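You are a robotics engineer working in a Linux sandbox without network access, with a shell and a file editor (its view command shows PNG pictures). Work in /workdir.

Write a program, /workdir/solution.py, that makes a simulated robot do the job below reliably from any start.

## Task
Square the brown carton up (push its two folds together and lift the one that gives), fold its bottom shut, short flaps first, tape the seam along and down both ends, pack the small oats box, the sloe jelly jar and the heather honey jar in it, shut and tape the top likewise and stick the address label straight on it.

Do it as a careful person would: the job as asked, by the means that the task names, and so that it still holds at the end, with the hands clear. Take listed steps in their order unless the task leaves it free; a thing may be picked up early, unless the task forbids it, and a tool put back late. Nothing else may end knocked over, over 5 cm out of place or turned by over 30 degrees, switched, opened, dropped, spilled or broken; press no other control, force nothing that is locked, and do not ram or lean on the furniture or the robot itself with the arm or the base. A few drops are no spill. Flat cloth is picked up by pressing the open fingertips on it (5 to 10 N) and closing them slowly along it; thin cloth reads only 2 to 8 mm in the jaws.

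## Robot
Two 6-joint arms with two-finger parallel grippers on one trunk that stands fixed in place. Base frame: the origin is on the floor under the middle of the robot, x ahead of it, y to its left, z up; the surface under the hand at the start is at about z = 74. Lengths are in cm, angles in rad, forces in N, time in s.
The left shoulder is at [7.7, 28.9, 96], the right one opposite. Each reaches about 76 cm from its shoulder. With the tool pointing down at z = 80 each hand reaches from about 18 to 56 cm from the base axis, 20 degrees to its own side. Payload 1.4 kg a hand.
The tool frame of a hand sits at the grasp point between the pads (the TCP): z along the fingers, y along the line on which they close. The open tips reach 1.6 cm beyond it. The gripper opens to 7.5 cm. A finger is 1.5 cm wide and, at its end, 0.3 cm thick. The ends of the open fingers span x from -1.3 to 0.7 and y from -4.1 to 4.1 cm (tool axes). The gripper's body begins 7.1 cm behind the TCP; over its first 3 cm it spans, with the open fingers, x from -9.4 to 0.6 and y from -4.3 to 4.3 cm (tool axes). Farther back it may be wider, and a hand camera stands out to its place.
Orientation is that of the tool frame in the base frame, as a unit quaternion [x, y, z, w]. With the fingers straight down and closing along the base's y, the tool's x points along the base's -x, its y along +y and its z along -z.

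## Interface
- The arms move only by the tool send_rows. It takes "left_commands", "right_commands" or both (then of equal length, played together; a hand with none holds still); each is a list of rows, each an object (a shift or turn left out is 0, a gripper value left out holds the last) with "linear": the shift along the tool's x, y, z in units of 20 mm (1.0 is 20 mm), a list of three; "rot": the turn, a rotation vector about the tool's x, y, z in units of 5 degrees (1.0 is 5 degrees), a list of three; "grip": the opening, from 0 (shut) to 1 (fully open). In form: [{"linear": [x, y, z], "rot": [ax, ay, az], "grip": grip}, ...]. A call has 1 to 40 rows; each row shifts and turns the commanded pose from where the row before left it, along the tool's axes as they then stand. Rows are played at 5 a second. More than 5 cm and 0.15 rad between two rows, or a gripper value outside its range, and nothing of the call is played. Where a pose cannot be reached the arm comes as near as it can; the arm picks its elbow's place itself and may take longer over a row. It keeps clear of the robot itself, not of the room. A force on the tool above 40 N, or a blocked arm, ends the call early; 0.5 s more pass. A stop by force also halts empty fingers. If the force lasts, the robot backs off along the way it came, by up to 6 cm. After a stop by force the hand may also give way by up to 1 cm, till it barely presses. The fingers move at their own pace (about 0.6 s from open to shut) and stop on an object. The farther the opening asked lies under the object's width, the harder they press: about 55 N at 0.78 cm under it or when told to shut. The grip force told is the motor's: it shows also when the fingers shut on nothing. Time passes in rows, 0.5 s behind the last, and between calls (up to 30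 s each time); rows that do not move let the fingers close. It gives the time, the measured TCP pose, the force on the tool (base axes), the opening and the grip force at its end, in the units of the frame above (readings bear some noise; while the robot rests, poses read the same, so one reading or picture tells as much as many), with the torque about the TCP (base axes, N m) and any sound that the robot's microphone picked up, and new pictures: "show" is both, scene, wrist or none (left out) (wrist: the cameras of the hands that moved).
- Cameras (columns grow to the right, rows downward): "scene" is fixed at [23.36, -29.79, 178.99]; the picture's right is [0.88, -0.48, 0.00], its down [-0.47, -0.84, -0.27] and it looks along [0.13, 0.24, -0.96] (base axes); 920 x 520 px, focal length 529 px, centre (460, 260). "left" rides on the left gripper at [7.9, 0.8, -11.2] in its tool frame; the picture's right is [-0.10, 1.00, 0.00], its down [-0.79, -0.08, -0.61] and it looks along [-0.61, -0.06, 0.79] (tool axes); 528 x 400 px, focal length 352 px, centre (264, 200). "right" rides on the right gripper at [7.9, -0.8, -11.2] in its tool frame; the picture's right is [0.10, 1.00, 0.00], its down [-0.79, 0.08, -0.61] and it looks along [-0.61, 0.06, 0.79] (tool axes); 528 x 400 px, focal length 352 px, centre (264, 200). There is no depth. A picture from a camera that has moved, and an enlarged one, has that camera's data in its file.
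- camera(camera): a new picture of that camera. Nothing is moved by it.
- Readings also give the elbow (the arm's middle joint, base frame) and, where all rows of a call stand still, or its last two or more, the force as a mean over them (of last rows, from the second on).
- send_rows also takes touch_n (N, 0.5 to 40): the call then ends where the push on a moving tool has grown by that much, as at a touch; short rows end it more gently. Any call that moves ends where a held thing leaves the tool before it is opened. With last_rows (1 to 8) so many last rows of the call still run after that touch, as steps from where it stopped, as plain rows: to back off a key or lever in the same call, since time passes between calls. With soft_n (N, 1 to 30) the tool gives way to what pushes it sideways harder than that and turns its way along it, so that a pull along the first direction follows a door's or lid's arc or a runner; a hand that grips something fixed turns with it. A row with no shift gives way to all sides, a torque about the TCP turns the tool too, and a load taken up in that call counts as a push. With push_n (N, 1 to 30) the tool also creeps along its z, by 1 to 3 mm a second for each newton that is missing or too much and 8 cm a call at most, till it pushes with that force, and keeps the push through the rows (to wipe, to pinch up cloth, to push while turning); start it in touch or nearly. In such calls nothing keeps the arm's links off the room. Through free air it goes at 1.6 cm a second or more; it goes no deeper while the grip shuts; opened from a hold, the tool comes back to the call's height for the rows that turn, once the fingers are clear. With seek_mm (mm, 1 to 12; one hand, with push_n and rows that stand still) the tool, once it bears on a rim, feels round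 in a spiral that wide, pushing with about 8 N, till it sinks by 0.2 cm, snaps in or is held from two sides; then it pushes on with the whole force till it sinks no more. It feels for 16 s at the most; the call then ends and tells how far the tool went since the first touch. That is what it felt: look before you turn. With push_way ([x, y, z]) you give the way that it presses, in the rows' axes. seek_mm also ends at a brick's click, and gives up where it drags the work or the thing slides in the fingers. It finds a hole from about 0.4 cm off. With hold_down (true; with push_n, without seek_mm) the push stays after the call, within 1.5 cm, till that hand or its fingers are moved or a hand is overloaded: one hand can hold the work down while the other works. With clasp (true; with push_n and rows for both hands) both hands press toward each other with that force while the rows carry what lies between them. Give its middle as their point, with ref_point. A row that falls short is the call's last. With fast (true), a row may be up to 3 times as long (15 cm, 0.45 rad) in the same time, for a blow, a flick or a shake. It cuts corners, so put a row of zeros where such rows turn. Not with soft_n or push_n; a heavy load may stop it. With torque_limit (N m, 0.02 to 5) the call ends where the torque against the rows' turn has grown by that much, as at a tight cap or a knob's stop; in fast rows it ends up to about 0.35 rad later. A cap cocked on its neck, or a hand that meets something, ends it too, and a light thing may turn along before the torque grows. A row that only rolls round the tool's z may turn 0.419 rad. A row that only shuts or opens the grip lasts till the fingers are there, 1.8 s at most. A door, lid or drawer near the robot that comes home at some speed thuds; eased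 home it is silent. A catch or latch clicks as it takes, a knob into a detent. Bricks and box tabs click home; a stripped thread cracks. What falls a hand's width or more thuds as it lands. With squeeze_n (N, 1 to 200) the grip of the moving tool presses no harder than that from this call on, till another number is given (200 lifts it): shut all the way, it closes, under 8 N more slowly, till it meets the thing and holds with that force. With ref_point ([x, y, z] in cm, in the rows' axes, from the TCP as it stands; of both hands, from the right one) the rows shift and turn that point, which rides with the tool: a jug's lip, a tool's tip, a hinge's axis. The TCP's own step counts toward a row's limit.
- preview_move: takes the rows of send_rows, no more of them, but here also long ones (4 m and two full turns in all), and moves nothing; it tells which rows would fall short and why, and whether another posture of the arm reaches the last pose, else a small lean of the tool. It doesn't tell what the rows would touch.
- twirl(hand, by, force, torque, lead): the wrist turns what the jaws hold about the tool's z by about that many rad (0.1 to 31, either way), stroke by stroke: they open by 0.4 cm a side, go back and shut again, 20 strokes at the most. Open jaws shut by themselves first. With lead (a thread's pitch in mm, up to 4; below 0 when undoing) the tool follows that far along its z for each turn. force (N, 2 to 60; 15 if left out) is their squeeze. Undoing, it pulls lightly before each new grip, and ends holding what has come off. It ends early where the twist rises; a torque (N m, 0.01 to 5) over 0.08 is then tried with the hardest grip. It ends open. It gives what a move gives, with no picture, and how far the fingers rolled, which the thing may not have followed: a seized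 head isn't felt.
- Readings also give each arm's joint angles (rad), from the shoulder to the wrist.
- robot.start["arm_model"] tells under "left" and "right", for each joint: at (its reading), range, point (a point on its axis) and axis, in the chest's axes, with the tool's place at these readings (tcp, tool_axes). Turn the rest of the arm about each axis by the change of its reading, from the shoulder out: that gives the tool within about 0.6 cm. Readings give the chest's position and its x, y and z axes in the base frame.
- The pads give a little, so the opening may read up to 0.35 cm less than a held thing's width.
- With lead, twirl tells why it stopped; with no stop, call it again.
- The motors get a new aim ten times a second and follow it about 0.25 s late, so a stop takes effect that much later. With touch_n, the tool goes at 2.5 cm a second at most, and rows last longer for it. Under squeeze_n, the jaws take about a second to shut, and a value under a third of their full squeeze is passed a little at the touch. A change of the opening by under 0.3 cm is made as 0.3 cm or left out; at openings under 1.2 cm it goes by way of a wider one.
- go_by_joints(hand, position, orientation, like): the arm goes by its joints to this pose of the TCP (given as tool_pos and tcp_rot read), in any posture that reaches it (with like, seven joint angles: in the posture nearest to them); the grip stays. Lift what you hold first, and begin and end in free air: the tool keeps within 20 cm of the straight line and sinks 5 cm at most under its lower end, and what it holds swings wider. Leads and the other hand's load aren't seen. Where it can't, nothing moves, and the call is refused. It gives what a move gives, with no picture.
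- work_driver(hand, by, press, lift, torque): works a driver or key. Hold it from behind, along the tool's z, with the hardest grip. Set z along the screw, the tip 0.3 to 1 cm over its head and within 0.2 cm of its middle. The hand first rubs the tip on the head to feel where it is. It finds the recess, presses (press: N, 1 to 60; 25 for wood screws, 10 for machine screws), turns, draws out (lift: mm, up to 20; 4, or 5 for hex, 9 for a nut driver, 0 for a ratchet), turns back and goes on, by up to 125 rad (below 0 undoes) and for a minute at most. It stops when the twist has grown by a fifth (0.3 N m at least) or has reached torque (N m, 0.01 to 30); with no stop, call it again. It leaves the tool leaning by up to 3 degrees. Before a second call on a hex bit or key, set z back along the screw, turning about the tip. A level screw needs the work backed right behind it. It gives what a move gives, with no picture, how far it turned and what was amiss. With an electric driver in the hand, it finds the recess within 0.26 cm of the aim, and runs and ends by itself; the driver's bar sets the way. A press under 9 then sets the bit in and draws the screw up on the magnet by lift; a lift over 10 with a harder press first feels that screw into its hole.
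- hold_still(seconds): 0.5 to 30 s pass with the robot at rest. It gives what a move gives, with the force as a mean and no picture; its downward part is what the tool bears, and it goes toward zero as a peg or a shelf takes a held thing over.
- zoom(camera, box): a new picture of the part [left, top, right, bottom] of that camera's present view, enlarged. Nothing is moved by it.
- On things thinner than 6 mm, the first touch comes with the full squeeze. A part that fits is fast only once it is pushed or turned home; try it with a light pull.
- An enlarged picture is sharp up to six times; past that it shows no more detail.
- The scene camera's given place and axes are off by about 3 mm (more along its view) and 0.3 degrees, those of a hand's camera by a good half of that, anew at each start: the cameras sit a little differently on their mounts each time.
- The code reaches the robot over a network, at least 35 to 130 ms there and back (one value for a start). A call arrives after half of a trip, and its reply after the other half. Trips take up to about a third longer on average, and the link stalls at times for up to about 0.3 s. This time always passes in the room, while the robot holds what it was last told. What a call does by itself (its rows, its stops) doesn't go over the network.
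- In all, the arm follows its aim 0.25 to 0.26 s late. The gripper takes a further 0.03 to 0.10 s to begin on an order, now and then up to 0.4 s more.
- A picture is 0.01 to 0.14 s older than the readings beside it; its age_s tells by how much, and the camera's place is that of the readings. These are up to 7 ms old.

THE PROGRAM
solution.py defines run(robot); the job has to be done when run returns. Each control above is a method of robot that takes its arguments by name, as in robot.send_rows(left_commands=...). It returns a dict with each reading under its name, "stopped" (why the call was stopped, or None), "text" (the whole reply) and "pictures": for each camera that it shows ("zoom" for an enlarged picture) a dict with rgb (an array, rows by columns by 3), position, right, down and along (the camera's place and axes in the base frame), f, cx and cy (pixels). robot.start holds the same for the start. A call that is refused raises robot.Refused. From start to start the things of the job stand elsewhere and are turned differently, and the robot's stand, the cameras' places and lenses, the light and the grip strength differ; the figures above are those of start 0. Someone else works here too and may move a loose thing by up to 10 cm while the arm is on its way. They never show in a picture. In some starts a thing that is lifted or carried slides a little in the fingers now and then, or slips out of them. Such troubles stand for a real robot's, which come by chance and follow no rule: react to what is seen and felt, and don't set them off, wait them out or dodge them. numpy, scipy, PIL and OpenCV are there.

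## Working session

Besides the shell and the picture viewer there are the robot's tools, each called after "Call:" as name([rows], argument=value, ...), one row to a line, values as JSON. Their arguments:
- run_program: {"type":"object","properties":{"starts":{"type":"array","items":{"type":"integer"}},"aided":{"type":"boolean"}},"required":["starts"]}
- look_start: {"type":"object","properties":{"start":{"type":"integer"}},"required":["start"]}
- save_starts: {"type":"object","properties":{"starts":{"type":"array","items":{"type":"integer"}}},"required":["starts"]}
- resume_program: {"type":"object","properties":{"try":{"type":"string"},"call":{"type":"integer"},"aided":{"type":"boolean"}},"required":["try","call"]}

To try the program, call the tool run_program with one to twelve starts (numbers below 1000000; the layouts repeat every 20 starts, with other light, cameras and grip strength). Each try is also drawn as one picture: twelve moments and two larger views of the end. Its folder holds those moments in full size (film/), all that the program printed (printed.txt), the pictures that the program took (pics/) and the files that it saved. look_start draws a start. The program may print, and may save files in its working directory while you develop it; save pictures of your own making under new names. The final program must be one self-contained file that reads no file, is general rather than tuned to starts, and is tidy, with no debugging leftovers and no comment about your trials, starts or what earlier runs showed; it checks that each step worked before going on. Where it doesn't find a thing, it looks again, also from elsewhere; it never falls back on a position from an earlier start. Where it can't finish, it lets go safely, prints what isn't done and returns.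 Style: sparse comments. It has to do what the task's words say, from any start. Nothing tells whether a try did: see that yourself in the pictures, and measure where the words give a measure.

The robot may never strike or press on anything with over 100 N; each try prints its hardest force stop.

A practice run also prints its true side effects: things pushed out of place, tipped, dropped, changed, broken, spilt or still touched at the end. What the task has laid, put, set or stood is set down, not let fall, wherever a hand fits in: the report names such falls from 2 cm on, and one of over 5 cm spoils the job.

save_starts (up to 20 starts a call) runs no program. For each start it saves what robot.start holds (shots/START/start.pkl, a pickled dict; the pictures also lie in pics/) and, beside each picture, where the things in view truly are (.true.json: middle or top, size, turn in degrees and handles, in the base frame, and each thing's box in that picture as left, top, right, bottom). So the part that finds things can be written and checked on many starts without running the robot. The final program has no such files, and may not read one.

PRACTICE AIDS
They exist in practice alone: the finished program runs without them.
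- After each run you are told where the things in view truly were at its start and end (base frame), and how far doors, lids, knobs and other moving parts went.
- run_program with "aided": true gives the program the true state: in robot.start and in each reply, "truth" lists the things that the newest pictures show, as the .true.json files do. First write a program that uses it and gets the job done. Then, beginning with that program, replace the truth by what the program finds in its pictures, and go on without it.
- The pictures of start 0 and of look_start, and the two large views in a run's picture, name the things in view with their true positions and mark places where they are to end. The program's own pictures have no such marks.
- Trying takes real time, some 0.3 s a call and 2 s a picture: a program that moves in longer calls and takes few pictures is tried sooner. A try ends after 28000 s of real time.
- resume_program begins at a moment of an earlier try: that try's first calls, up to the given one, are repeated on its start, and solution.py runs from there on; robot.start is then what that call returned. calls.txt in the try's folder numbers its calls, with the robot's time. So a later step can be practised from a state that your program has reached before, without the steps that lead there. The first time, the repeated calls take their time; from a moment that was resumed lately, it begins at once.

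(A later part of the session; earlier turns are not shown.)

```bash
cd /workdir/dev && cat final.sh && cat b.sh && wc -l kin.py rig.py body.py job.py see.py s_*.py && ls /workdir | head -30
```

```text
cd /workdir/dev
cat kin.py rig.py body.py job.py see.py s_look.py s_open.py s_flaps.py s_carry.py s_tape.py s_pack.py s_lost.py s_label.py s_job.py s_main.py | grep -v '#D$' > ../solution.py
python3 -m py_compile ../solution.py && python3 lint.py ../solution.py x && wc ../solution.py && cp ../solution.py final_$(date +%H%M).py
# b.sh UNTIL [RUN CK]
cd /workdir/dev; [ -n "$2" ] && python3 res.py $2 $3
echo -e "\ndef run(robot):\n    global PEEK; PEEK=${PEEK:-False}; TRIES.update(${TRIES:+tries=$TRIES})\n    drive(robot, $1)" > main_dev.py
cat kin.py rig.py body.py job.py see.py s_look.py s_open.py s_flaps.py s_carry.py s_tape.py s_pack.py s_lost.py s_label.py s_job.py dbg.py $([ -n "$2" ] && echo resume.py) ${MAIN:-main_dev.py} > ../solution.py; python3 -m py_compile ../solution.py && python3 lint.py ../solution.py && echo built
   135 kin.py
   165 rig.py
   148 body.py
   114 job.py
   252 see.py
   125 s_carry.py
   305 s_flaps.py
   221 s_job.py
   121 s_label.py
   264 s_look.py
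   191 s_lost.py
    13 s_main.py
   207 s_open.py
   123 s_pack.py
   178 s_tape.py
  2562 total
__pycache__
dev
pics
runs
shots
solution.py
start0
```

```bash
cd /workdir/dev && python3 lint.py ../solution.py x; cat lint.py | head -40; grep -c '#D$' kin.py rig.py body.py job.py see.py s_*.py
```

```text
unused room raking
unused cost raking
unused doubt look
unused doubt find
unused doubt calibrate
unused share calibrate
unused room drag
unused C push_open
unused room stand_up
unused room spread
unused room shear
unused room pinch
unused room fold_long
unused room hold_shut
unused room take
unused room spin
unused worth set_right
never used: ['__dict__', 'filled', 'gold', 'packet', 'run', 'scarlet']
import ast,sys,builtins,symtable
src=open(sys.argv[1]).read(); tree=ast.parse(src); top=symtable.symtable(src,'s','exec')
G={s.get_name() for s in top.get_symbols() if s.is_assigned() or s.is_imported() or s.is_namespace()}|set(dir(builtins))
def walk(t):
    for s in t.get_symbols():
        if s.is_global() and s.is_referenced() and s.get_name() not in G: print('undefined',s.get_name(),'in',t.get_name(),t.get_lineno())
    for c in t.get_children(): walk(c)
walk(top)
def order(n,out):
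    if isinstance(n,(ast.Lambda,ast.FunctionDef)): 
        if isinstance(n,ast.FunctionDef): out.append((n.name,1,n.lineno))
        return
    if isinstance(n,(ast.ListComp,ast.GeneratorExp,ast.DictComp,ast.SetComp)):
        sub=[]
        for g in n.generators: order(g.iter,sub); order(g.target,sub); [order(i,sub) for i in g.ifs]
        for f in ('elt','key','value'):
            if hasattr(n,f): order(getattr(n,f),sub)
        own={a for a,k,_ in sub if k}
        out+=[x for x in sub if x[0] not in own]; return
    if isinstance(n,ast.Name): out.append((n.id,isinstance(n.ctx,ast.Store),n.lineno)); return
    if isinstance(n,ast.Assign): order(n.value,out); [order(t,out) for t in n.targets]; return
    if isinstance(n,ast.NamedExpr): order(n.value,out); order(n.target,out); return
    if isinstance(n,ast.ExceptHandler) and n.name: out.append((n.name,1,n.lineno))
    for c in ast.iter_child_nodes(n): order(c,out)
methods={f.name for c in ast.walk(tree) if isinstance(c,ast.ClassDef) for f in c.body if isinstance(f,ast.FunctionDef)}
attrs={n.attr for n in ast.walk(tree) if isinstance(n,ast.Attribute) and isinstance(n.ctx,ast.Store)}|methods|{'cradle','__dict__','gold','brown'}
for n in ast.walk(tree):
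    if isinstance(n,ast.Attribute) and isinstance(n.value,ast.Name) and n.value.id=='self' and n.attr not in attrs: print('no attribute',n.attr,n.lineno)
for f in ast.walk(tree):
    if isinstance(f,ast.FunctionDef):
        out=[]; [order(s,out) for s in f.body]
        seen={a.arg for a in ast.walk(f.args) if isinstance(a,ast.arg)}|{x for g in ast.walk(f) if isinstance(g,(ast.Global,ast.Nonlocal)) for x in g.names}; stored={a for a,k,_ in out if k}
        for a,k,l in out:
            if k: seen.add(a)
            elif a in stored and a not in seen: print('used before set',a,f.name,l); seen.add(a)
        if len(sys.argv)>2:
            loads={n.id for n in ast.walk(f) if isinstance(n,ast.Name) and isinstance(n.ctx,ast.Load)}
            for a in (stored|{a.arg for a in f.args.args})-loads-{'_','self'}: print('unused',a,f.name)
if len(sys.argv)>2:
    used={n.id for n in ast.walk(tree) if isinstance(n,ast.Name) and isinstance(n.ctx,ast.Load)}|{n.attr for n in ast.walk(tree) if isinstance(n,ast.Attribute) and isinstance(n.ctx,ast.Load)}
kin.py:0
rig.py:6
body.py:0
job.py:1
see.py:3
s_carry.py:3
s_flaps.py:18
s_job.py:3
s_label.py:4
s_look.py:4
s_lost.py:5
s_main.py:0
s_open.py:11
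s_pack.py:6
s_tape.py:7
```

```bash
cd /workdir/dev && cat kin.py rig.py | grep -v '#D$'
```

```text
import itertools
import math
import re
import numpy as np
import cv2
from scipy.ndimage import correlate1d, map_coordinates
from scipy.optimize import least_squares
from scipy.spatial.transform import Rotation

TABLE = 74.0
X, Y, Z = np.eye(3)
rad, deg = math.radians, math.degrees


def vec(*a):
    return np.array(a, float)


def unit(v):
    v = np.asarray(v, float)
    return v / np.linalg.norm(v)


def wrap(a, period=2 * math.pi):
    return (a + period / 2) % period - period / 2


def turn(axis, angle):
    return Rotation.from_rotvec(unit(axis) * angle).as_matrix()


def rotvec(R):
    return Rotation.from_matrix(R).as_rotvec()


def pose(p=(0, 0, 0), R=np.eye(3)):
    T = np.eye(4)
    T[:3, :3], T[:3, 3] = R, p
    return T


def inv(T):
    return pose(-T[:3, :3].T @ T[:3, 3], T[:3, :3].T)


def apply(T, p):
    return np.asarray(p, float) @ T[:3, :3].T + T[:3, 3]


def axes(z, x=None, y=None):
    """Tool orientation with the fingers along z and its x (or y) as near as can be to the given one."""
    z = unit(z)
    x = unit(np.cross(y, z)) if x is None else unit(np.asarray(x, float) - z * np.dot(x, z))
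    return np.column_stack([x, np.cross(z, x), z])


def blend(A, B, s):
    R = A[:3, :3] @ Rotation.from_rotvec(s * rotvec(A[:3, :3].T @ B[:3, :3])).as_matrix()
    return pose(A[:3, 3] + s * (B[:3, 3] - A[:3, 3]), R)


def gap(A, B):
    return np.linalg.norm(A[:3, 3] - B[:3, 3]), np.linalg.norm(rotvec(A[:3, :3].T @ B[:3, :3]))


# ---------------------------------------------------------------- arm kinematics

UPPER, FORE, BEND, LINK, HAND, OFFSET = 26.4, 25.22, 0.2402, 7.39, 16.68, 4.4
LOW = vec(-2.58, -1.535, 0.035, -1.535, 0.035, -2.059)
HIGH = vec(3.02, 2.059, 3.054, 1.535, 3.106, 2.059)
TIP = vec(-0.2, 0, 1.6)
SIDE = {"left": 1.0, "right": -1.0}
AS_READ = np.zeros(9)
SKEW = dict.fromkeys(SIDE, AS_READ)  # how far each arm's six joints and its foot lie off their readings


def chain(hand, q, skew=None):
    """Tool pose and the places of shoulder, elbow, wrist and wrist motor for joint readings q."""
    s, skew = SIDE[hand], SKEW[hand] if skew is None else skew
    q = q + skew[:6]
    out = vec(math.cos(q[0]), -s * math.sin(q[0]), 0)
    side = np.cross(Z, out)
    lean = lambda a: math.sin(a) * out + math.cos(a) * Z
    shoulder = vec(6, 30 * s, 96) + skew[6:] + 2 * out
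    elbow = shoulder + UPPER * lean(q[1])
    wrist = elbow + FORE * lean(q[1] + q[2] - BEND)
    d = lean(q[1] + q[2] + q[3])
    joint = wrist + LINK * d
    x0 = np.cross(side, d)
    z = math.sin(q[4]) * d - s * math.cos(q[4]) * side
    x = math.cos(q[5]) * x0 - s * math.sin(q[5]) * np.cross(z, x0)
    return pose(joint + HAND * z + OFFSET * x, np.column_stack([x, np.cross(z, x), z])), (shoulder, elbow, wrist, joint - 4.8 * x0)


def solve(hand, T, skew=None):
    """Joint readings for a tool pose and the least room to any limit (below 0: out of reach)."""
    s, skew = SIDE[hand], SKEW[hand] if skew is None else skew
    x, z = T[:3, 0], T[:3, 2]
    joint = T[:3, 3] - OFFSET * x - HAND * z - vec(6, 30 * s, 96) - skew[6:]
    a = math.atan2(joint[1], joint[0])
    out = vec(math.cos(a), math.sin(a), 0)
    side = vec(-out[1], out[0], 0)
    pitch = wrap(math.atan2(z @ out, z[2]) - 2.4) + 2.4
    d = math.sin(pitch) * out + math.cos(pitch) * Z
    r, h = joint @ out - 2 - LINK * math.sin(pitch), joint[2] - LINK * math.cos(pitch)
    reach = math.hypot(r, h)
    inner = math.acos(max(-1, min(1, (reach ** 2 - UPPER ** 2 - FORE ** 2) / (2 * UPPER * FORE))))
    q1 = wrap(math.atan2(r, h) - 1) + 1 - math.atan2(FORE * math.sin(inner), UPPER + FORE * math.cos(inner))
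    x0 = np.cross(side, d)
    q = vec(-s * a, q1, inner + BEND, pitch - q1 - inner - BEND, math.atan2(z @ d, -s * (z @ side)),
            math.atan2(-s * (x @ np.cross(z, x0)), x @ x0)) - skew[:6]
    room = min((q - LOW).min(), (HIGH - q).min(), (UPPER + FORE - 0.5 - reach) / 10)
    return q, room


def as_read(hand, T):
    return chain(hand, solve(hand, T)[0], AS_READ)[0]


def as_true(hand, T):
    return chain(hand, solve(hand, T, AS_READ)[0])[0]


def ease(hand, T, at=TIP, spare=0.06):
    """The pose nearest to T that the arm can take, with the tool's point `at` left in place."""
    q, room = solve(hand, T)
    if room >= spare:
        return T
    low, high = LOW + spare, HIGH - spare
    low[2] = 0.62

    def miss(q):
        A = chain(hand, q)[0]
        return np.r_[apply(A, at) - apply(T, at), 0.5 * rotvec(A[:3, :3].T @ T[:3, :3])]
    return chain(hand, least_squares(miss, np.clip(q, low + 1e-3, high - 1e-3), bounds=(low, high)).x)[0]


# ---------------------------------------------------------------- motion

DOWN = axes(-Z, x=-X)
OPENING = 7.5
FELL_SHORT = re.compile(r"(left|right) hand out of reach.*?row (\d+).*?short by ([\d.]+) cm")


class Failed(Exception):
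    """The job can't be finished."""


class Amiss(Exception):
    """A step went wrong and may be tried anew."""


def rows(path, opening):
    grip = {} if opening is None else {"grip": float(np.clip(opening / OPENING, 0, 1))}
    steps = [inv(A) @ B for A, B in zip(path, path[1:])]
    return [{"linear": (step[:3, 3] / 2).tolist(), "rot": (rotvec(step[:3, :3]) / rad(5)).tolist(), **grip} for step in steps]


class Rig:
    """Keeps both arms' commanded poses and turns waypoints into rows."""

    def __init__(self, robot):
        self.robot, self.last = robot, robot.start
        SKEW.update(dict.fromkeys(SIDE, AS_READ))
        self.aim, self.adrift = {h: self.at(h) for h in SIDE}, set()

    def reading(self, hand):
        return pose(self.last[hand + "_tool_pos"], Rotation.from_quat(self.last[hand + "_tcp_rot"]).as_matrix())

    def at(self, hand):
        return as_true(hand, self.reading(hand))


    def miss(self, hand, goal):
        """The way from the fingertips to where they would be in this pose."""
        return apply(goal, TIP) - apply(self.at(hand), TIP)

    def width(self, hand):
        return self.last[hand + "_width"]

    def play(self, paths, grips=None, spare=2, **options):
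        """Plays one pose a row for each hand, and goes on after a row that falls only a little short. Tells whether it got to the end."""
        n = max(len(p) for p in paths.values())
        paths = {h: [self.aim[h]] + [ease(h, T, spare=0.015) for T in list(p) + [p[-1]] * (n - len(p))] for h, p in paths.items()}
        paths = {h: [as_read(h, T) for T in p] for h, p in paths.items()}
        parts = [max(math.ceil(max(np.divide(gap(p[i], p[i + 1]), (4.95, 0.149))) + 1e-9) for p in paths.values()) for i in range(n)]
        paths = {h: p[:1] + [blend(p[i], p[i + 1], (k + 1) / m) for i, m in enumerate(parts) for k in range(m)] for h, p in paths.items()}
        done = 0
        while done < sum(parts):
            call = {h + "_commands": rows(path[done:done + 41], (grips or {}).get(h)) for h, path in paths.items()}
            self.last = self.robot.send_rows(**call, **options)
            short = {h: (int(row), float(cm)) for h, row, cm in FELL_SHORT.findall(self.last["text"]) if h in paths}
            done = min(sum(parts), done + min((row for row, _ in short.values()), default=40))
            for h, (_, cm) in short.items():
                paths[h][done] = blend(paths[h][done], paths[h][done - 1], min(1, cm / (gap(*paths[h][done - 1:done + 1])[0] + 0.3)))
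            self.aim.update({h: as_true(h, path[done]) for h, path in paths.items()})
            self.adrift |= set(short)
            if "commanded pose is now the measured one" in self.last["text"]:
                self.aim, self.adrift = {h: self.at(h) for h in SIDE}, set()
            if self.last["stopped"]:
                raise Amiss(self.last["stopped"])
            if short:
                if not spare or max(cm for _, cm in short.values()) > 0.8:
                    return False
                return done == sum(parts) or self.play({h: [as_true(h, T) for T in p[done + 1:]] for h, p in paths.items()}, grips, spare - 1, **options)
        return True

    def anchor(self, hand, T):
        """Sets the commanded pose anew, in free air: after a row has fallen short it is known only roughly."""
        read = as_read(hand, T)
        try:
            self.last = self.robot.go_by_joints(hand=hand, position=read[:3, 3].tolist(), like=list(self.last[hand + "_joint angles"]),
                                                orientation=Rotation.from_matrix(read[:3, :3]).as_quat().tolist())
        except self.robot.Refused:
            return
        if self.last["stopped"]:
            self.aim = {h: self.at(h) for h in SIDE}
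            raise Amiss(self.last["stopped"])
        self.aim[hand] = T
        self.adrift.discard(hand)

    def move(self, left=None, right=None, speed=15.0, spin=0.6, grips=None, rest=0, **options):
        """Straight moves through waypoints; with both hands, their legs are played together."""
        ways = {h: [w] if np.ndim(w) == 2 else list(w) for h, w in (("left", left), ("right", right)) if w is not None}
        legs = max(len(w) for w in ways.values())
        paths, at = {h: [] for h in ways}, dict(self.aim)
        for k in range(legs):
            to = {h: w[min(k, len(w) - 1)] for h, w in ways.items()}
            n = max(max(gap(at[h], to[h])[0] / min(speed / 5, 4.9), gap(at[h], to[h])[1] / min(spin / 5, 0.147)) for h in ways)
            n = max(1, math.ceil(n - 1e-6))
            for h in ways:
                paths[h] += [blend(at[h], to[h], (i + 1) / n) for i in range(n)]
            at.update(to)
        for h in paths:
            paths[h] += [paths[h][-1]] * rest
        return self.play(paths, grips, **options)

    def go(self, hand, way, grip=None, **options):
        return self.move(**{hand: way}, grips={hand: grip}, **options)

    def by_joints(self, hand, way, speed):
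        """Rows that follow the joints' straight way through the waypoints."""
        qs = [np.clip(solve(hand, T)[0], LOW, HIGH) for T in way]
        fine = [blend(way[0], chain(hand, qs[0])[0], s) for s in np.linspace(0, 1, 21)]
        fine += [chain(hand, a + (b - a) * s)[0] for a, b in zip(qs, qs[1:]) for s in np.linspace(0, 1, 101)]
        path, at = [], way[0]
        for T, after in zip(fine, fine[1:]):
            d, a = gap(at, after)
            if d > speed / 5 or a > 0.14:
                path.append(T)
                at = T
        return path + [fine[-1]]

    def jaws(self, hand, opening, **options):
        return self.play({hand: [self.aim[hand]] * 2}, {hand: opening}, **options)

    def shift(self, hand, by, **options):
        return self.go(hand, pose(by) @ self.aim[hand], **options)

    def settle(self, hand, goal, tries=2, within=0.2):
        """Takes up the lag of the soft joints."""
        for _ in range(tries):
            here = self.at(hand)
            d, a = gap(here, goal)
            if d < within and a < 0.02:
                break
            aim = self.aim[hand]
            self.go(hand, pose(aim[:3, 3] + goal[:3, 3] - here[:3, 3], goal[:3, :3] @ here[:3, :3].T @ aim[:3, :3]))

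    def picture(self, camera, box=None):
        if box is None:
            return self.robot.camera(camera=camera)["pictures"][camera]
        return self.robot.zoom(camera=camera, box=[int(round(b)) for b in box])["pictures"]["zoom"]


def project(pic, p):
    d = np.asarray(p, float) - pic["position"]
    depth = d @ pic["along"]
    return np.stack([pic["cx"] + pic["f"] * (d @ pic["right"]) / depth, pic["cy"] + pic["f"] * (d @ pic["down"]) / depth], -1)


def ray(pic, uv):
    uv = np.asarray(uv, float)
    return (pic["along"] + (uv[..., :1] - pic["cx"]) / pic["f"] * pic["right"] + (uv[..., 1:] - pic["cy"]) / pic["f"] * pic["down"])


def on_level(pic, uv, z):
    d = ray(pic, uv)
    return pic["position"] + d * (z - pic["position"][2]) / d[..., 2:]


def mount(hand):
    s = SIDE[hand]
    return vec(7.9, 0.8 * s, -11.2), axes(vec(-0.61, -0.06 * s, 0.79), x=vec(-0.10 * s, 1, 0))
```

```bash
cd /workdir/dev && cat body.py job.py s_job.py s_main.py
```

```text
STIFF = vec(80, 80, 80, 10, 10, 10)
YIELD = 8.2  # an arm that lies much farther off its aim counts as blocked


def tip(p, R, at=TIP):
    """Tool pose that has its point `at` on p."""
    return pose(np.asarray(p, float) - R @ at, R)


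def pushing(hand, T, *loads):
    """The aim that brings the soft arm to T while it exerts these (force, tool point) loads."""
    q = solve(hand, T)[0]
    here, near = chain(hand, q)[0], [chain(hand, q + 1e-4 * d)[0] for d in np.eye(6)]
    torque = np.zeros(6)
    for load in loads:
        force, at = load if isinstance(load, tuple) else (load, TIP)
        torque += [(apply(N, at) - apply(here, at)) @ force / 1e-2 for N in near]
    bent = lambda share: chain(hand, np.clip(q + share * torque / STIFF, LOW + 0.02, HIGH - 0.02))[0]
    return bent(YIELD / max(YIELD, gap(here, bent(1))[0]))


# ---------------------------------------------------------------- room to move

FINGER = vec((-0.3, 0.15, 1.2, 0.4), (-0.3, 0.3, 0.0, 0.6), (-1.8, 0.3, -0.4, 0.6), (-0.2, 0.6, -1.8, 0.8), (-2.2, 0.6, -2.2, 0.8),
             (-4.2, 0.7, -2.4, 0.8), (-0.6, 1.2, -4.0, 1.2), (-3.4, 1.2, -4.4, 1.2), (-6.2, 1.2, -4.2, 1.2),
             (-0.9, 1.6, -6.0, 1.6), (-4.4, 1.6, -6.0, 1.6), (-7.9, 1.6, -6.0, 1.6))
PALM = vec(*[(x, y, -7.9, 1.3) for x in (-8.4, -4.4, -0.4) for y in (-3.3, 0, 3.3)],
           *[(-4.4, 0, z, 3.0) for z in (-10.5, -13.5, -16.7)], (1.5, 0, -12.5, 1.5), (5, 0, -13, 1.5), (8.6, 0, -12.1, 2.2))
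TIPS, LINKS = 10, 15


def balls(hand, T, opening=0.0, load=(), joints=None):
    """Rows of centre and radius: the fingertips first, then the hand, what it holds, and the arm."""
    one = FINGER + vec(0, opening / 2, 0, 0)
    local = np.vstack([np.stack([one, one * vec(1, -1, 1, 1)], 1).reshape(-1, 4), PALM, np.reshape(load, (-1, 4))])
    shoulder, elbow, wrist, motor = joints or chain(hand, solve(hand, T)[0])[1]
    arm = np.vstack([motor, (wrist + apply(T, (-OFFSET, 0, -HAND))) / 2, np.linspace(wrist, elbow, 6), np.linspace(elbow, shoulder, 7)])
    return np.column_stack([np.vstack([apply(T, local[:, :3]), arm]), np.r_[local[:, 3], [3.6] * 8, [4.1] * 6, 5.5]])


def block(T, size, rounding=0.0):
    return inv(T), np.asarray(size, float) / 2 - rounding, rounding


def clearance(cloud, blocks):
    least = 99.0
    for back, half, rounding in blocks:
        d = np.abs(apply(back, cloud[:, :3])) - half
        least = min(least, (np.linalg.norm(np.maximum(d, 0), axis=1) + np.minimum(d.max(1), 0) - cloud[:, 3]).min() - rounding)
    return least


def apart(one, other):
    return (np.linalg.norm(one[:, None, :3] - other[:, :3], axis=2) - one[:, None, 3] - other[:, 3]).min()


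def between(one, other):
    """Room between the two arms, whose links the robot keeps farther apart than its hands."""
    return apart(*(cloud + np.outer(cloud[:, 3] > 3.5, (0, 0, 0, 0.9)) for cloud in (one, other))) - 1.0


BODY = pose((-4, 0, 55.4)), vec(40, 80, 60)
STAND, MAST = block(pose((-4, 0, 56.5)), (44.4, 87.2, 60)), block(pose((-3, 0, 120)), (22, 26, 80))


def margin(hand, T, blocks=(), opening=0.0, load=(), worked=(), other=None):
    """Least room in cm to the joints' ends, the robot, the table and the blocks; the fingertips may touch `worked`."""
    q, room = solve(hand, T)
    if room < -0.02:
        return 30 * room
    joints = chain(hand, q)[1]
    cloud = balls(hand, T, opening, load, joints)
    return min(30 * room, clearance(cloud[:-7], [STAND, MAST, *blocks]), apart(cloud[:-12], cloud[-7:]),
               1.0 + (cloud[TIPS:, 2] - cloud[TIPS:, 3]).min() - TABLE, 1.0 + clearance(cloud[TIPS:], worked),
               99 if other is None else between(cloud, other))


# ---------------------------------------------------------------- the carton

LONG, SHORT, BOARD, FLAP = 11.0, 7.5, 0.35, 7.5
HINGE = {"front": 5.08, "back": 5.08, "left": 4.62, "right": 4.62}


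class Carton:
    """Its frame has x along the front wall, y from there inward and z toward the end that is worked on."""

    def __init__(self, T, angle=math.pi / 2, flaps=None, lower=None):
        self.T, self.angle = T, angle
        self.flaps = dict(flaps or dict.fromkeys(HINGE, 0.0))
        self.lower = dict(lower or dict.fromkeys(HINGE, 0.0))
        self.a, self.b, self.u, self.o = T[:3].T

    def but(self, T=None, angle=None, **flaps):
        return Carton(self.T if T is None else T, self.angle if angle is None else angle, {**self.flaps, **flaps}, self.lower)

    def wall(self, name):
        """Middle of the wall's inner face, the way along it, its inward normal and half its length."""
        s = self.a * math.cos(self.angle) + self.b * math.sin(self.angle)
        m = np.cross(s, self.u)
        return {"front": (self.o - SHORT * s, self.a, self.b, LONG), "back": (self.o + SHORT * s, self.a, -self.b, LONG),
                "left": (self.o - LONG * self.a, s, m, SHORT), "right": (self.o + LONG * self.a, s, -m, SHORT)}[name]

    def panels(self):
        """Frame (x along, y toward the free edge, z outward) and size of each wall and flap."""
        found = {}
        for name, h in HINGE.items():
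            middle, along, inward, half = self.wall(name)
            parts = {name: (middle, self.u, -inward, 2 * h)}
            for key, up, f in ((name + " flap", self.u, self.flaps[name]), (name + " lower", -self.u, self.lower[name])):
                way = up * math.cos(f) + inward * math.sin(f)
                parts[key] = middle + h * up + FLAP / 2 * way, way, up * math.sin(f) - inward * math.cos(f), FLAP
            for key, (p, way, out, width) in parts.items():
                found[key] = pose(p + BOARD / 2 * out, np.column_stack([along, way, out])), vec(2 * half, width, BOARD)
        return found

    def blocks(self, *skip):
        return [block(*panel) for name, panel in self.panels().items() if name not in skip]

    def cloud(self):
        grid = vec(*[(x, y, 0) for x in np.linspace(-0.5, 0.5, 6) for y in (-0.5, 0, 0.5)])
        points = np.vstack([apply(T, grid * size) for T, size in self.panels().values()])
        return np.column_stack([points, np.full(len(points), 0.2)])


def level(way):
    way = unit(np.asarray(way) * [1, 1, 0])
    return way, np.cross(Z, way)


def heading(angle):
    return vec(math.cos(angle), math.sin(angle), 0)


def azimuth(way):
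    return math.atan2(way[1], way[0])


def lying(front, yaw, angle):
    """The carton on its front wall, whose middle is over this spot, with its bottom toward the robot."""
    a, n = level(heading(yaw))
    o = vec(front[0], front[1], TABLE + BOARD) + SHORT * (a * math.cos(angle) + Z * math.sin(angle))
    return Carton(pose(o, np.column_stack([a, Z, -n])), angle)


def standing(spot, yaw, height, angle=math.pi / 2):
    return Carton(pose((spot[0], spot[1], TABLE + height), turn(Z, yaw)), angle)


# ---------------------------------------------------------------- getting about

OTHER = {"left": "right", "right": "left"}


def joint_path(hand, way, step=3.0):
    qs = [np.clip(solve(hand, T)[0], LOW, HIGH) for T in way]
    path = [chain(hand, qs[0])[0]]
    for a, b in zip(qs, qs[1:]):
        n = max(1, math.ceil(np.abs(b - a) @ (30, 30, 22, 14, 10, 7) / step))
        path += [chain(hand, a + (b - a) * (i + 1) / n)[0] for i in range(n)]
    return path


def backed(T, by, up=0.0):
    return pose(T[:3, 3] - by * T[:3, 2] + up * Z, T[:3, :3])


def pick(hand, variants, blocks, enough=2.0, **how):
    """Of (cost, poses, ...) variants, the one with the best of room and cost, after its room."""
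    best = -99.0, -99.0, variants[0]
    for variant in sorted(variants, key=lambda v: v[0]):
        room = enough
        for T in variant[1]:
            if room - variant[0] <= best[0]:
                break
            room = min(room, margin(hand, T, blocks, **how))
        if room - variant[0] > best[0]:
            best = room - variant[0], room, variant
    return best[1:]


class Mover(Rig):
    """Finds ways for the hands round what stands on the table."""

    def __init__(self, robot):
        super().__init__(robot)
        self.things, self.carton, self.held = {}, None, dict.fromkeys(SIDE)
        self.load, self.weight = {h: () for h in SIDE}, {h: () for h in SIDE}

    def around(self, *skip):
        return [b for name, parts in self.things.items() if name not in skip for b in parts]

    def cloud(self, hand, T=None):
        return balls(hand, self.at(hand) if T is None else T, self.width(hand), self.load[hand])

    def bearing(self, hand, T, *loads):
        return pushing(hand, T, *self.weight[hand], *loads) if self.weight[hand] or loads else T

    def route(self, hand, goal, opening, other):
        start, blocks = self.at(hand), self.around() + (self.carton.blocks() if self.carton else [])
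        room = lambda T: margin(hand, T, blocks, opening, self.load[hand], other=other)
        ends = room(start), room(goal)

        def lack(way, worst):
            most = -9.0
            for T in joint_path(hand, [start] + way)[1:-1]:
                far = [gap(T, E)[0] + 6 * gap(T, E)[1] for E in (start, goal)]
                most = max(most, min(2.0, *(e - 0.3 + 0.25 * d for e, d in zip(ends, far))) - room(T))
                if most >= worst:
                    break
            return most

        def ways():
            yield [goal]
            off = lambda T, back, up: ease(hand, backed(T, back, up), spare=0.1)
            steps = (3, 3), (0, 6), (7, 0), (6, 8), (0, 14), (8, 18)
            for one, two in sorted(((p, q) for p in steps for q in steps), key=lambda pq: sum(pq[0] + pq[1])):
                yield [off(start, *one), off(goal, *two), goal]
            luck = np.random.default_rng(0)
            for _ in range(120):
                q = (solve(hand, start)[0] + solve(hand, goal)[0]) / 2 + luck.normal(0, 0.4, 6) - vec(0.1, 0.3, 0, 0, 0, 0)
                one, two = (steps[i] for i in luck.integers(0, 4, 2))
                yield [off(start, *one), chain(hand, np.clip(q, LOW + 0.15, HIGH - 0.15))[0], off(goal, *two), goal]
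        best = 99.0, None
        for way in ways():
            short = lack(way, best[0])
            if short < best[0]:
                best = short, way
            if short <= 0:
                break
        return best

    def travel(self, left=None, right=None, grips=None, speed=24.0, tries=2, **options):
        """Takes one hand or both through free air."""
        goals = {h: T for h, T in (("left", left), ("right", right)) if T is not None}
        grips = grips or {}
        for h in self.adrift & set(goals):
            self.anchor(h, self.bearing(h, ease(h, self.at(h))))
        wide = {h: max(self.width(h), grips.get(h) or 0) for h in goals}
        plans = []
        for order in [list(goals), list(goals)[::-1]][:len(goals)]:
            at, plan = {h: self.at(h) for h in SIDE}, {}
            for h in order:
                plan[h] = self.route(h, goals[h], wide[h], self.cloud(OTHER[h], at[OTHER[h]]))
                at[h] = goals[h]
            plans.append((max(short for short, _ in plan.values()), {h: way for h, (_, way) in plan.items()}))
            if plans[-1][0] <= 0:
                break
        short, ways = min(plans, key=lambda p: p[0])
        if short > 0: print('   ! tight way', round(short,1), *[(h,min((why(h,T,self.around()+(self.carton.blocks() if self.carton else []),wide[h],self.load[h],other=self.cloud(OTHER[h])) for T in joint_path(h,[self.at(h)]+w)),key=lambda t:float(t.split(':')[1]))) for h,w in ways.items()])  #D
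        paths = {h: self.by_joints(h, [self.at(h)] + way, speed) for h, way in ways.items()}
        together = len(paths) == 2 and all(
            between(*(self.cloud(h, p[min(i, len(p) - 1)]) for h, p in paths.items())) > 1.5 for i in range(max(map(len, paths.values()))))
        for part in [paths] if together else [{h: p} for h, p in paths.items()]:
            if not self.play({h: [self.bearing(h, T) for T in p] for h, p in part.items()}, grips, **options):
                if tries == 1:
                    raise Amiss("a way was out of reach")
                return self.travel(left, right, grips, speed, tries - 1, **options)

    def rise(self, by=6.0, hands=SIDE):
        self.move(**{h: self.bearing(h, ease(h, backed(self.at(h), 0, by))) for h in hands}, speed=10)


# ---------------------------------------------------------------- the job

def half_turned(carton):
    across = lambda flaps: {name: flaps[ACROSS[name]] for name in HINGE}
    return Carton(carton.T @ pose(R=turn(Z, math.pi)), carton.angle, across(carton.flaps), across(carton.lower))


class Job(Labeller):
    def attempt(self, step, *given, tries=8):
        """Does a step till it tells that it has worked."""
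        for self.round in range(tries):
            print(f'== {step.__name__} {given} t{self.last["time"]:.0f}')  #D
            try:
                for name in list(self.lost):
                    self.retrieve(name)
                if step(*given):
                    return
                reason = "it did not work"
            except Amiss as error:
                reason = str(error)
                print('   AMISS', reason[:100])  #D
                self.recover()
        raise Failed(reason)

    def recover(self):
        """Frees the hands and takes them back, to see how things stand."""
        for _ in range(3):
            try:
                for hand in SIDE:
                    if self.held[hand] and self.width(hand) < width_in(*self.held[hand]) - 1:
                        name, hold = self.held[hand]
                        self.lose(name, self.at(hand) @ inv(hold))
                        self.unload(hand)
                free = [h for h in SIDE if not self.held[h] and not (h == "left" and self.sticky)]
                if free:
                    self.play({h: [self.at(h)] * 2 for h in free}, {h: min(OPENING, self.width(h) + 1.5) for h in free})
                self.rise(5)
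                for hand in SIDE:
                    if self.held[hand] and self.due is not None:
                        self.let_go(hand)
                    elif self.held[hand]:
                        self.put(hand, self.homes[self.held[hand][0]])
                return self.park("right") if self.sticky else self.park()
            except Amiss:
                continue

    def prepare(self):
        self.look(bend=0.01)
        for name in GOODS if self.round else ():
            self.find(name, "left")
        x = max(35, self.edge + 8.5)
        self.bench, self.dock = self.site(38, -13), self.site(x, -9 + (x - 35))
        print('   sites', self.bench, self.dock, self.edge, self.end)  #D
        return self.make_room(self.flat_spot(self.fixed()))

    def open_up(self):
        self.look(shear=0.1, bend=0.02)
        for effort in (1.1, 1.6):
            place = self.carton.angle < 0.35 and self.flat_spot(self.around(), effort)
            if place and place is not self.carton:
                self.drag(place)
        if self.carton.angle < 0.35:
            self.push_open(NOTCHES[self.round % len(NOTCHES)])
        return self.carton.angle > 0.35

    def raise_tube(self):
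        before = self.look(shear=0.15, bend=0.05)
        if before.u[2] < 0.9:
            self.stand_up(standing(self.bench, FACING, STILTS, before.angle))
            self.look(shear=0.15)
        return self.carton.u[2] > 0.9

    def square(self):
        self.look(shear=0.15)
        self.slack = 0.15
        self.shear(standing(self.bench, FACING, STILTS))
        self.park()
        return abs(self.look(shear=0.15).angle - math.pi / 2) < 0.15

    def look_at_flaps(self, hands=SIDE, **choices):
        """Looks which of these angles the flaps are nearest to."""
        return self.look(*(self.carton.but(**dict(zip(choices, np.radians(angles)))) for angles in itertools.product(*choices.values())), hands=hands, bend=0.25)

    def align(self, astray):
        """Takes the carton back to the bench if it is astray or askew."""
        if self.round < 5 and (astray or abs(wrap(azimuth(self.carton.a) - FACING)) > SLIGHT):
            self.swing_to(FACING, self.bench)
            self.park()
            self.look()

    def shut_short(self):
        """On the bottom one hand holds the light carton while the other folds; the goods weigh it down for the top."""
        if self.round == 0:
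            self.upright, self.caught = ["right", "left"], bool(self.packed)
        c = self.look_at_flaps(**{h: (deg(self.carton.flaps[h]), 30, 60) for h in self.upright if self.round})
        leans = [deg(c.flaps[name]) for name in LONG_FLAPS]
        if not self.packed:
            self.align(math.dist(c.o[:2], self.bench) > 6)
        if self.caught or max(leans) > 10 or sum(leans) > 5:
            self.spread()
            self.caught = False
            self.look()
        if self.carton.angle < rad(83) and max(self.carton.flaps[h] for h in SIDE) < rad(25) and not self.packed:
            self.square()
        for hands in [["left", "right"]] if self.packed else [[h] for h in self.upright]:
            done = self.rake({h: 112 if self.packed and h == "right" else 165 for h in hands}, None if self.packed else OTHER[hands[0]])
            self.upright, self.caught = [h for h in self.upright if h not in done], done != hands
            self.park()
            if self.caught:
                return False
            self.look(bend=0.2)
        return True

    def shut_long(self):
        """Long flaps that have been down once spring up only half way, and need no more than pressing."""
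        creased, self.creased = self.round > 0 and self.creased, False
        if self.round:
            self.look_at_flaps(**dict.fromkeys(LONG_FLAPS, (50, 90) if creased else (12, 50, 90)))
        self.align(self.carton.o[0] < 34.5 or math.dist(self.carton.o[:2], self.bench) > 7.5)
        if min(self.carton.flaps[name] for name in LONG_FLAPS) < rad(43) and not creased:
            self.fold_long(deep=bool(self.packed) or self.carton.flaps["right"] < rad(84))
            self.lift_off("left")
            self.hold_shut()
            self.lift_off("right")
        else:
            self.hold_shut()
        self.park("right")
        self.look(hands=["right"], bend=0.02)
        if self.round < 2 and any(self.stands_up(name) for name in LONG_FLAPS):
            raise Amiss("a long flap is not down")
        self.slack, self.creased = 0.03, True
        return self.tape()

    def tape(self):
        self.take_gun()
        self.stroke()
        self.put_gun()
        self.park("right", facing=self.carton.a)
        self.look(bend=0.05)
        return self.taped()

    def swing_to(self, yaw, place):
        """Turns the carton on the table, stroke by stroke; where it has strayed, it is first shifted back."""
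        left, astray = wrap(yaw - azimuth(self.carton.a) - 0.5) + 0.5, False
        for _ in range(10):
            if abs(left) < 0.15 and math.dist(self.carton.o[:2], place) < 4:
                return
            before = azimuth(self.carton.a)
            astray = math.dist(self.carton.o[:2], place) > 3.5 and abs(left) > SLIGHT and not astray
            self.spin(place, 0 if astray else left / max(1, math.ceil(abs(left) / 1.15)))
            left -= wrap(azimuth(self.carton.a) - before)
        raise Amiss("the carton does not turn")

    def turn_round(self):
        self.look(bend=0.05)
        self.swing_to(FACING + math.pi, self.bench)
        self.carton = half_turned(self.carton)
        return True

    def tape_other_end(self):
        self.park()
        self.look(bend=0.05)
        self.hold_shut()
        return self.tape()

    def lay_over(self):
        if self.look(bend=0.02).u[2] > 0.5:
            self.tumble(self.bench)
            self.look(bend=0.02)
        c = self.carton
        if c.u[2] < 0.5:
            self.carton = Carton(lying(c.o, azimuth(c.a), math.pi / 2).T, lower=c.flaps)
        return c.u[2] < 0.5

    def set_upright(self):
        if self.look(bend=0.05).u[2] < 0.5:
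            self.tumble(self.dock)
            self.look(bend=0.05)
        return self.carton.u[2] > 0.5

    def widen(self):
        self.look()
        self.flare()
        self.carton = self.carton.but(left=-0.45, right=-0.45)
        self.park()
        seen = self.look(bend=0.25)
        self.carton = seen.but(front=0, back=0, left=-0.45, right=-0.45)
        return max(seen.flaps[h] for h in SIDE) < -0.1

    def pack(self, name):
        if name not in self.packed:
            self.stow(name)
            self.packed.append(name)
        return True

    def label(self):
        if not (self.sticky or self.stuck):
            self.park()
            self.look(bend=0.01)
            self.take_label()
        if not self.stuck:
            self.lay_label()
        self.press_label()
        x = self.label_on_top()
        if x is None or abs(x[2]) > 0.2:
            raise Failed("it does not lie straight on the top")
        return True

    def look_round(self):
        self.survey()
        self.homes, self.packed = dict(self.places), []
        return True

    def steps(self):
        end = lambda which: [(f"fold the {which}'s short flaps", self.shut_short), (f"fold and tape the {which}'s long flaps", self.shut_long),
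                             ("turn the carton round", self.turn_round), (f"tape the {which} down its other end", self.tape_other_end)]
        return [("find the things", self.look_round), ("make room", self.prepare), ("open the carton", self.open_up), ("stand it up", self.raise_tube),
                ("square it", self.square), *end("bottom"), ("lay it on its side", self.lay_over), ("stand it on its bottom", self.set_upright),
                ("bend its flaps out", self.widen), *[(f"pack the {name}", self.pack, name) for name in GOODS], *end("top"), ("stick the label on", self.label)]


def run(robot):
    job = Job(robot)
    steps = job.steps()
    for k, (what, *step) in enumerate(steps):
        try:
            job.attempt(*step)
        except (Failed, robot.Refused) as error:
            print(f"Could not {what}: {error}.")
            print("Not done:", "; ".join(step[0] for step in steps[k:]))
            return job.recover()
    print("Done.")
```

```bash
cd /workdir/dev && grep -n -E '\b(room|cost|doubt|share|worth)\b *[,=]|, *(room|cost|doubt|share|worth) *=' s_*.py see.py | cut -c1-190
```

```text
s_carry.py:36:        """Of (cost, hold) pairs, the best for the thing at x: its room, its turn about the thing and the hold."""
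s_carry.py:38:        for (cost, hold), spin in itertools.product(holds, turns_of(name)):
s_carry.py:42:        room, (_, _, spin, hold) = pick(hand, variants, blocks, opening=OPENING if name in GOODS else 6.0)
s_carry.py:43:        return room, spin, hold
s_carry.py:57:            room, spin, hold = self.grasp(hand, name, before, holds, self.around(name) + self.carton.blocks())
s_carry.py:58:            print('   take', name, round(room, 1))  #D
s_carry.py:100:            x, _, share = fit(views, lambda x: [(tool @ slid(x) @ frame, size) for frame, size in parts], np.r_[far * hold[0, :3], 0, 0, 0],
s_carry.py:102:            print('   in hand', name, x[:3], np.degrees(x[3:]).round(1), round(share, 2))  #D
s_flaps.py:41:    room, (cost, (*way, start)) = pick(hand, variants, blocks + carton.blocks(name), other=other)
s_flaps.py:42:    print('   rake', hand, round(room, 1), round(cost, 1))  #D
s_flaps.py:66:        room, (cost, holds[h]) = pick(h, variants, blocks)
s_flaps.py:134:        room, (_, _, way) = max((flaring_hand(carton, "right", "back", along, -25, self.around(), other) for along in (5, 7.5)), key=lambda plan: plan[0] - plan[1][0])
s_flaps.py:135:        print('   spread', round(room, 1))  #D
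s_flaps.py:149:        room, holds = shearing_hands(self.carton, spot, self.around())
s_flaps.py:150:        print('   shear', np.round(room, 1))  #D
s_flaps.py:166:        room, (_, (T,)) = pick(hand, variants, self.around() + carton.blocks(name, name + " flap"), opening=4.5, other=other)
s_flaps.py:167:        print('   pinch', name, round(room,1))  #D
s_flaps.py:224:        room, (_, _, back) = back_hand(carton, fixed, deep)
s_flaps.py:225:        print('   back', round(room, 1))  #D
s_flaps.py:226:        room, (_, front) = front_hand(carton, fixed, np.vstack([balls("right", T, 4 if deep else 3) for T in back[1:]]))
s_flaps.py:227:        print('   front', round(room, 1))  #D
s_flaps.py:278:        room, (_, (shut,)) = pick("left", variants, self.around(), opening=5.0, other=self.cloud("right"))
s_flaps.py:279:        print('   hold', round(room, 1))  #D
s_label.py:67:            x, doubt, share = fit(self.views_of(p + 4 * way, 36, []), shape, (LABEL[0] - NIP, 0, 0, 0, DROOP), (0.7, 1, 0.15, 0.3, 0.2), "white", (2, 1.2, 0.7, 0.4))
s_label.py:68:            print('   label in hand', x, round(share, 2), doubt)  #D
s_label.py:119:        x, _, share = fit(self.views, shape, (0, PATCH, 0), (3, 3, 0.3), "white")
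s_label.py:120:        print('   label on top', x, round(share, 2))  #D
s_look.py:28:            q, room = solve(hand, T)
s_look.py:48:    x, doubt, share = fit(views, lambda x: varied(guess, x).panels().values(), start, [loose, loose, loose / 15, shear] + [bend] * 4, "brown",
s_look.py:50:    return varied(guess, x), share, max(doubt[:4] * (1, 1, 11, 7))
s_look.py:139:        carton, share, doubt = max(found, key=lambda f: f[1])
s_look.py:156:            carton, share, doubt = max((track(views, start, **{**spreads, "loose": 3.0}) for start in starts), key=lambda f: f[1])
s_look.py:157:            print('   wide search', share, doubt)  #D
s_look.py:192:                    finer, doubt, share = fit([own], lambda x: lay(x, parts), x, (1, 1, 0.1), layer, (1.2, 0.7, 0.4))
s_look.py:217:        x, doubt, share = fit(views, lambda x: lay(x, LOOKS["flat"][1]), np.r_[flat, np.zeros(18)], np.r_[1, 1, 0.1, SKEW_SPREAD, SKEW_SPREAD],
s_look.py:219:        print('   calibrated', share, np.degrees(x[3:9]).round(1), x[9:12], np.degrees(x[12:18]).round(1), x[18:])  #D
s_lost.py:112:        """Its worth, the thing's pose over x, the hold, and where to let go. The jaws turn the thing a little where the wrist can't."""
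s_lost.py:120:            room = min(0.8, margin(hand, T, bulk, opening - 3.6), *(margin(hand, F, blocks + bulk, opening) for F in (T, ease(hand, backed(T, 3.5, 1.5)))))
s_lost.py:121:            variants = [(cost, [down @ hold], down) for cost, down in downs if down[2, :3] @ hold[:3, 2] < 0.1]
s_lost.py:123:                there, (cost, _, down) = pick(hand, variants, blocks, room, opening=opening)
s_lost.py:132:        worth, base, hold, self.due = self.remedy(name, hand, rest, x)
s_lost.py:135:        down=self.due; print('   set right', name, rest, round(worth, 1), 'hold', hold[:3, 2].round(2), hold[:3, 0].round(1), 'down', down[:3, 3].round(1), down[2, :3].round(2)
s_lost.py:137:        finer, _, share = fit([self.view(hand)], lambda x: lay(x, moved(base, parts)), x, (0.7, 0.7, 0.05), layer, (1.2, 0.7, 0.4))
s_lost.py:138:        print('   finer', finer - x, round(share, 2))  #D
s_open.py:27:        cost = abs(aside) / 8 + 2 * (0.5 - lean)
s_open.py:32:    return min(room - cost for room, (cost, _) in found), *(way[0] for _, (_, way) in found)
s_open.py:42:    for cost, x, y, k in sorted(places):
s_open.py:43:        room, place = 2.1, lying((x, y), k, angle) if cost else carton
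s_open.py:48:                room = min(room, (found := need(place)), 1.05 + 0.3 * found)
s_open.py:50:            best = room - cost, place
s_open.py:131:        room, (_, way) = pick("right", variants, self.around(), enough=4, opening=OPENING)
s_open.py:132:        print('   drag', round(room, 1), way[0][:3,2].round(2), goal.wall('front')[0][:2], round(deg(azimuth(goal.a))))  #D
s_open.py:183:        room, (_, _, (reach, scoop, lift)) = raising_hand(before, goal, self.around())
s_open.py:184:        print('   stand room', round(room, 1))  #D
s_pack.py:10:    """For the best holds that get the thing to its berth: the cost, and the berth with the lean that keeps the hand off the flaps."""
s_pack.py:17:        room, (cost, _, berth) = pick("left", variants, blocks + carton.blocks(), opening=5.0)
s_pack.py:18:        found.append((abs(tilt) / 90 + cost + 1 - room, hold, berth))
s_pack.py:33:        holds = [(cost, hold) for cost, hold, _ in self.holds[name]]
s_pack.py:42:            room = min(clearance(np.column_stack([apply(on_table(p), OATS[:, :3]), OATS[:, 3]]), blocks) for p in places[1:])
s_pack.py:44:                ways.append((min(room, self.grasp("left", name, places[-1], any_hold(name, [0]), blocks)[0]) - far / 30, places))
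s_pack.py:45:        room, places = max(ways, key=lambda way: way[0], default=(cramped, None))
s_pack.py:58:        room, (_, way) = pick(hand, variants, blocks)
s_pack.py:59:        print('   draw', points[0], points[-1], round(room, 1), way[0][:3,2].round(2))  #D
s_pack.py:79:            x, (room, _, hold) = self.places[name], grasps[name]
s_pack.py:89:                room, (_, _, goal) = pick("left", [(abs(solve("left", on_table(t) @ hold)[0][5]), [on_table(t) @ hold], t) for t in turns], self.around(name), opening=OPENING)
s_pack.py:100:        self.take("left", name, [(cost, hold) for cost, hold, _ in options])
s_pack.py:101:        cost, hold, berth = next(o for o in options if o[1] is self.held["left"][1])
s_pack.py:105:        print('   stow', name, round(cost, 1))  #D
s_tape.py:106:            room, (cost, _, ways[hand]) = pick(hand, variants, blocks)
s_tape.py:140:            room, (cost, _, ways[hand]) = pick(hand, variants, blocks, 2.5)
s_tape.py:173:        room, ways, after, squeeze = max(plans, key=lambda plan: plan[0])
s_tape.py:174:        print('   spin', round(deg(by)), part, round(room, 1))  #D
see.py:144:            doubt = np.linalg.inv(J.T @ (weight[:, None] * J) + prior)
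see.py:212:    share = ((seen[4:] - seen[:-4]).clip(0) * both).sum(1) / np.maximum(both.sum(1), 15)
see.py:247:                x, doubt, share = fit(views, lambda x: lay(x, outline), start, (2, 2, 0.2 if len(yaws) > 1 else 1e-3), layer, (2, 2, 1.2, 0.7, 0.4))
see.py:248:                spot.all.append((round(score * share, 2), x))  #D
see.py:250:                    best = score * share, x
```

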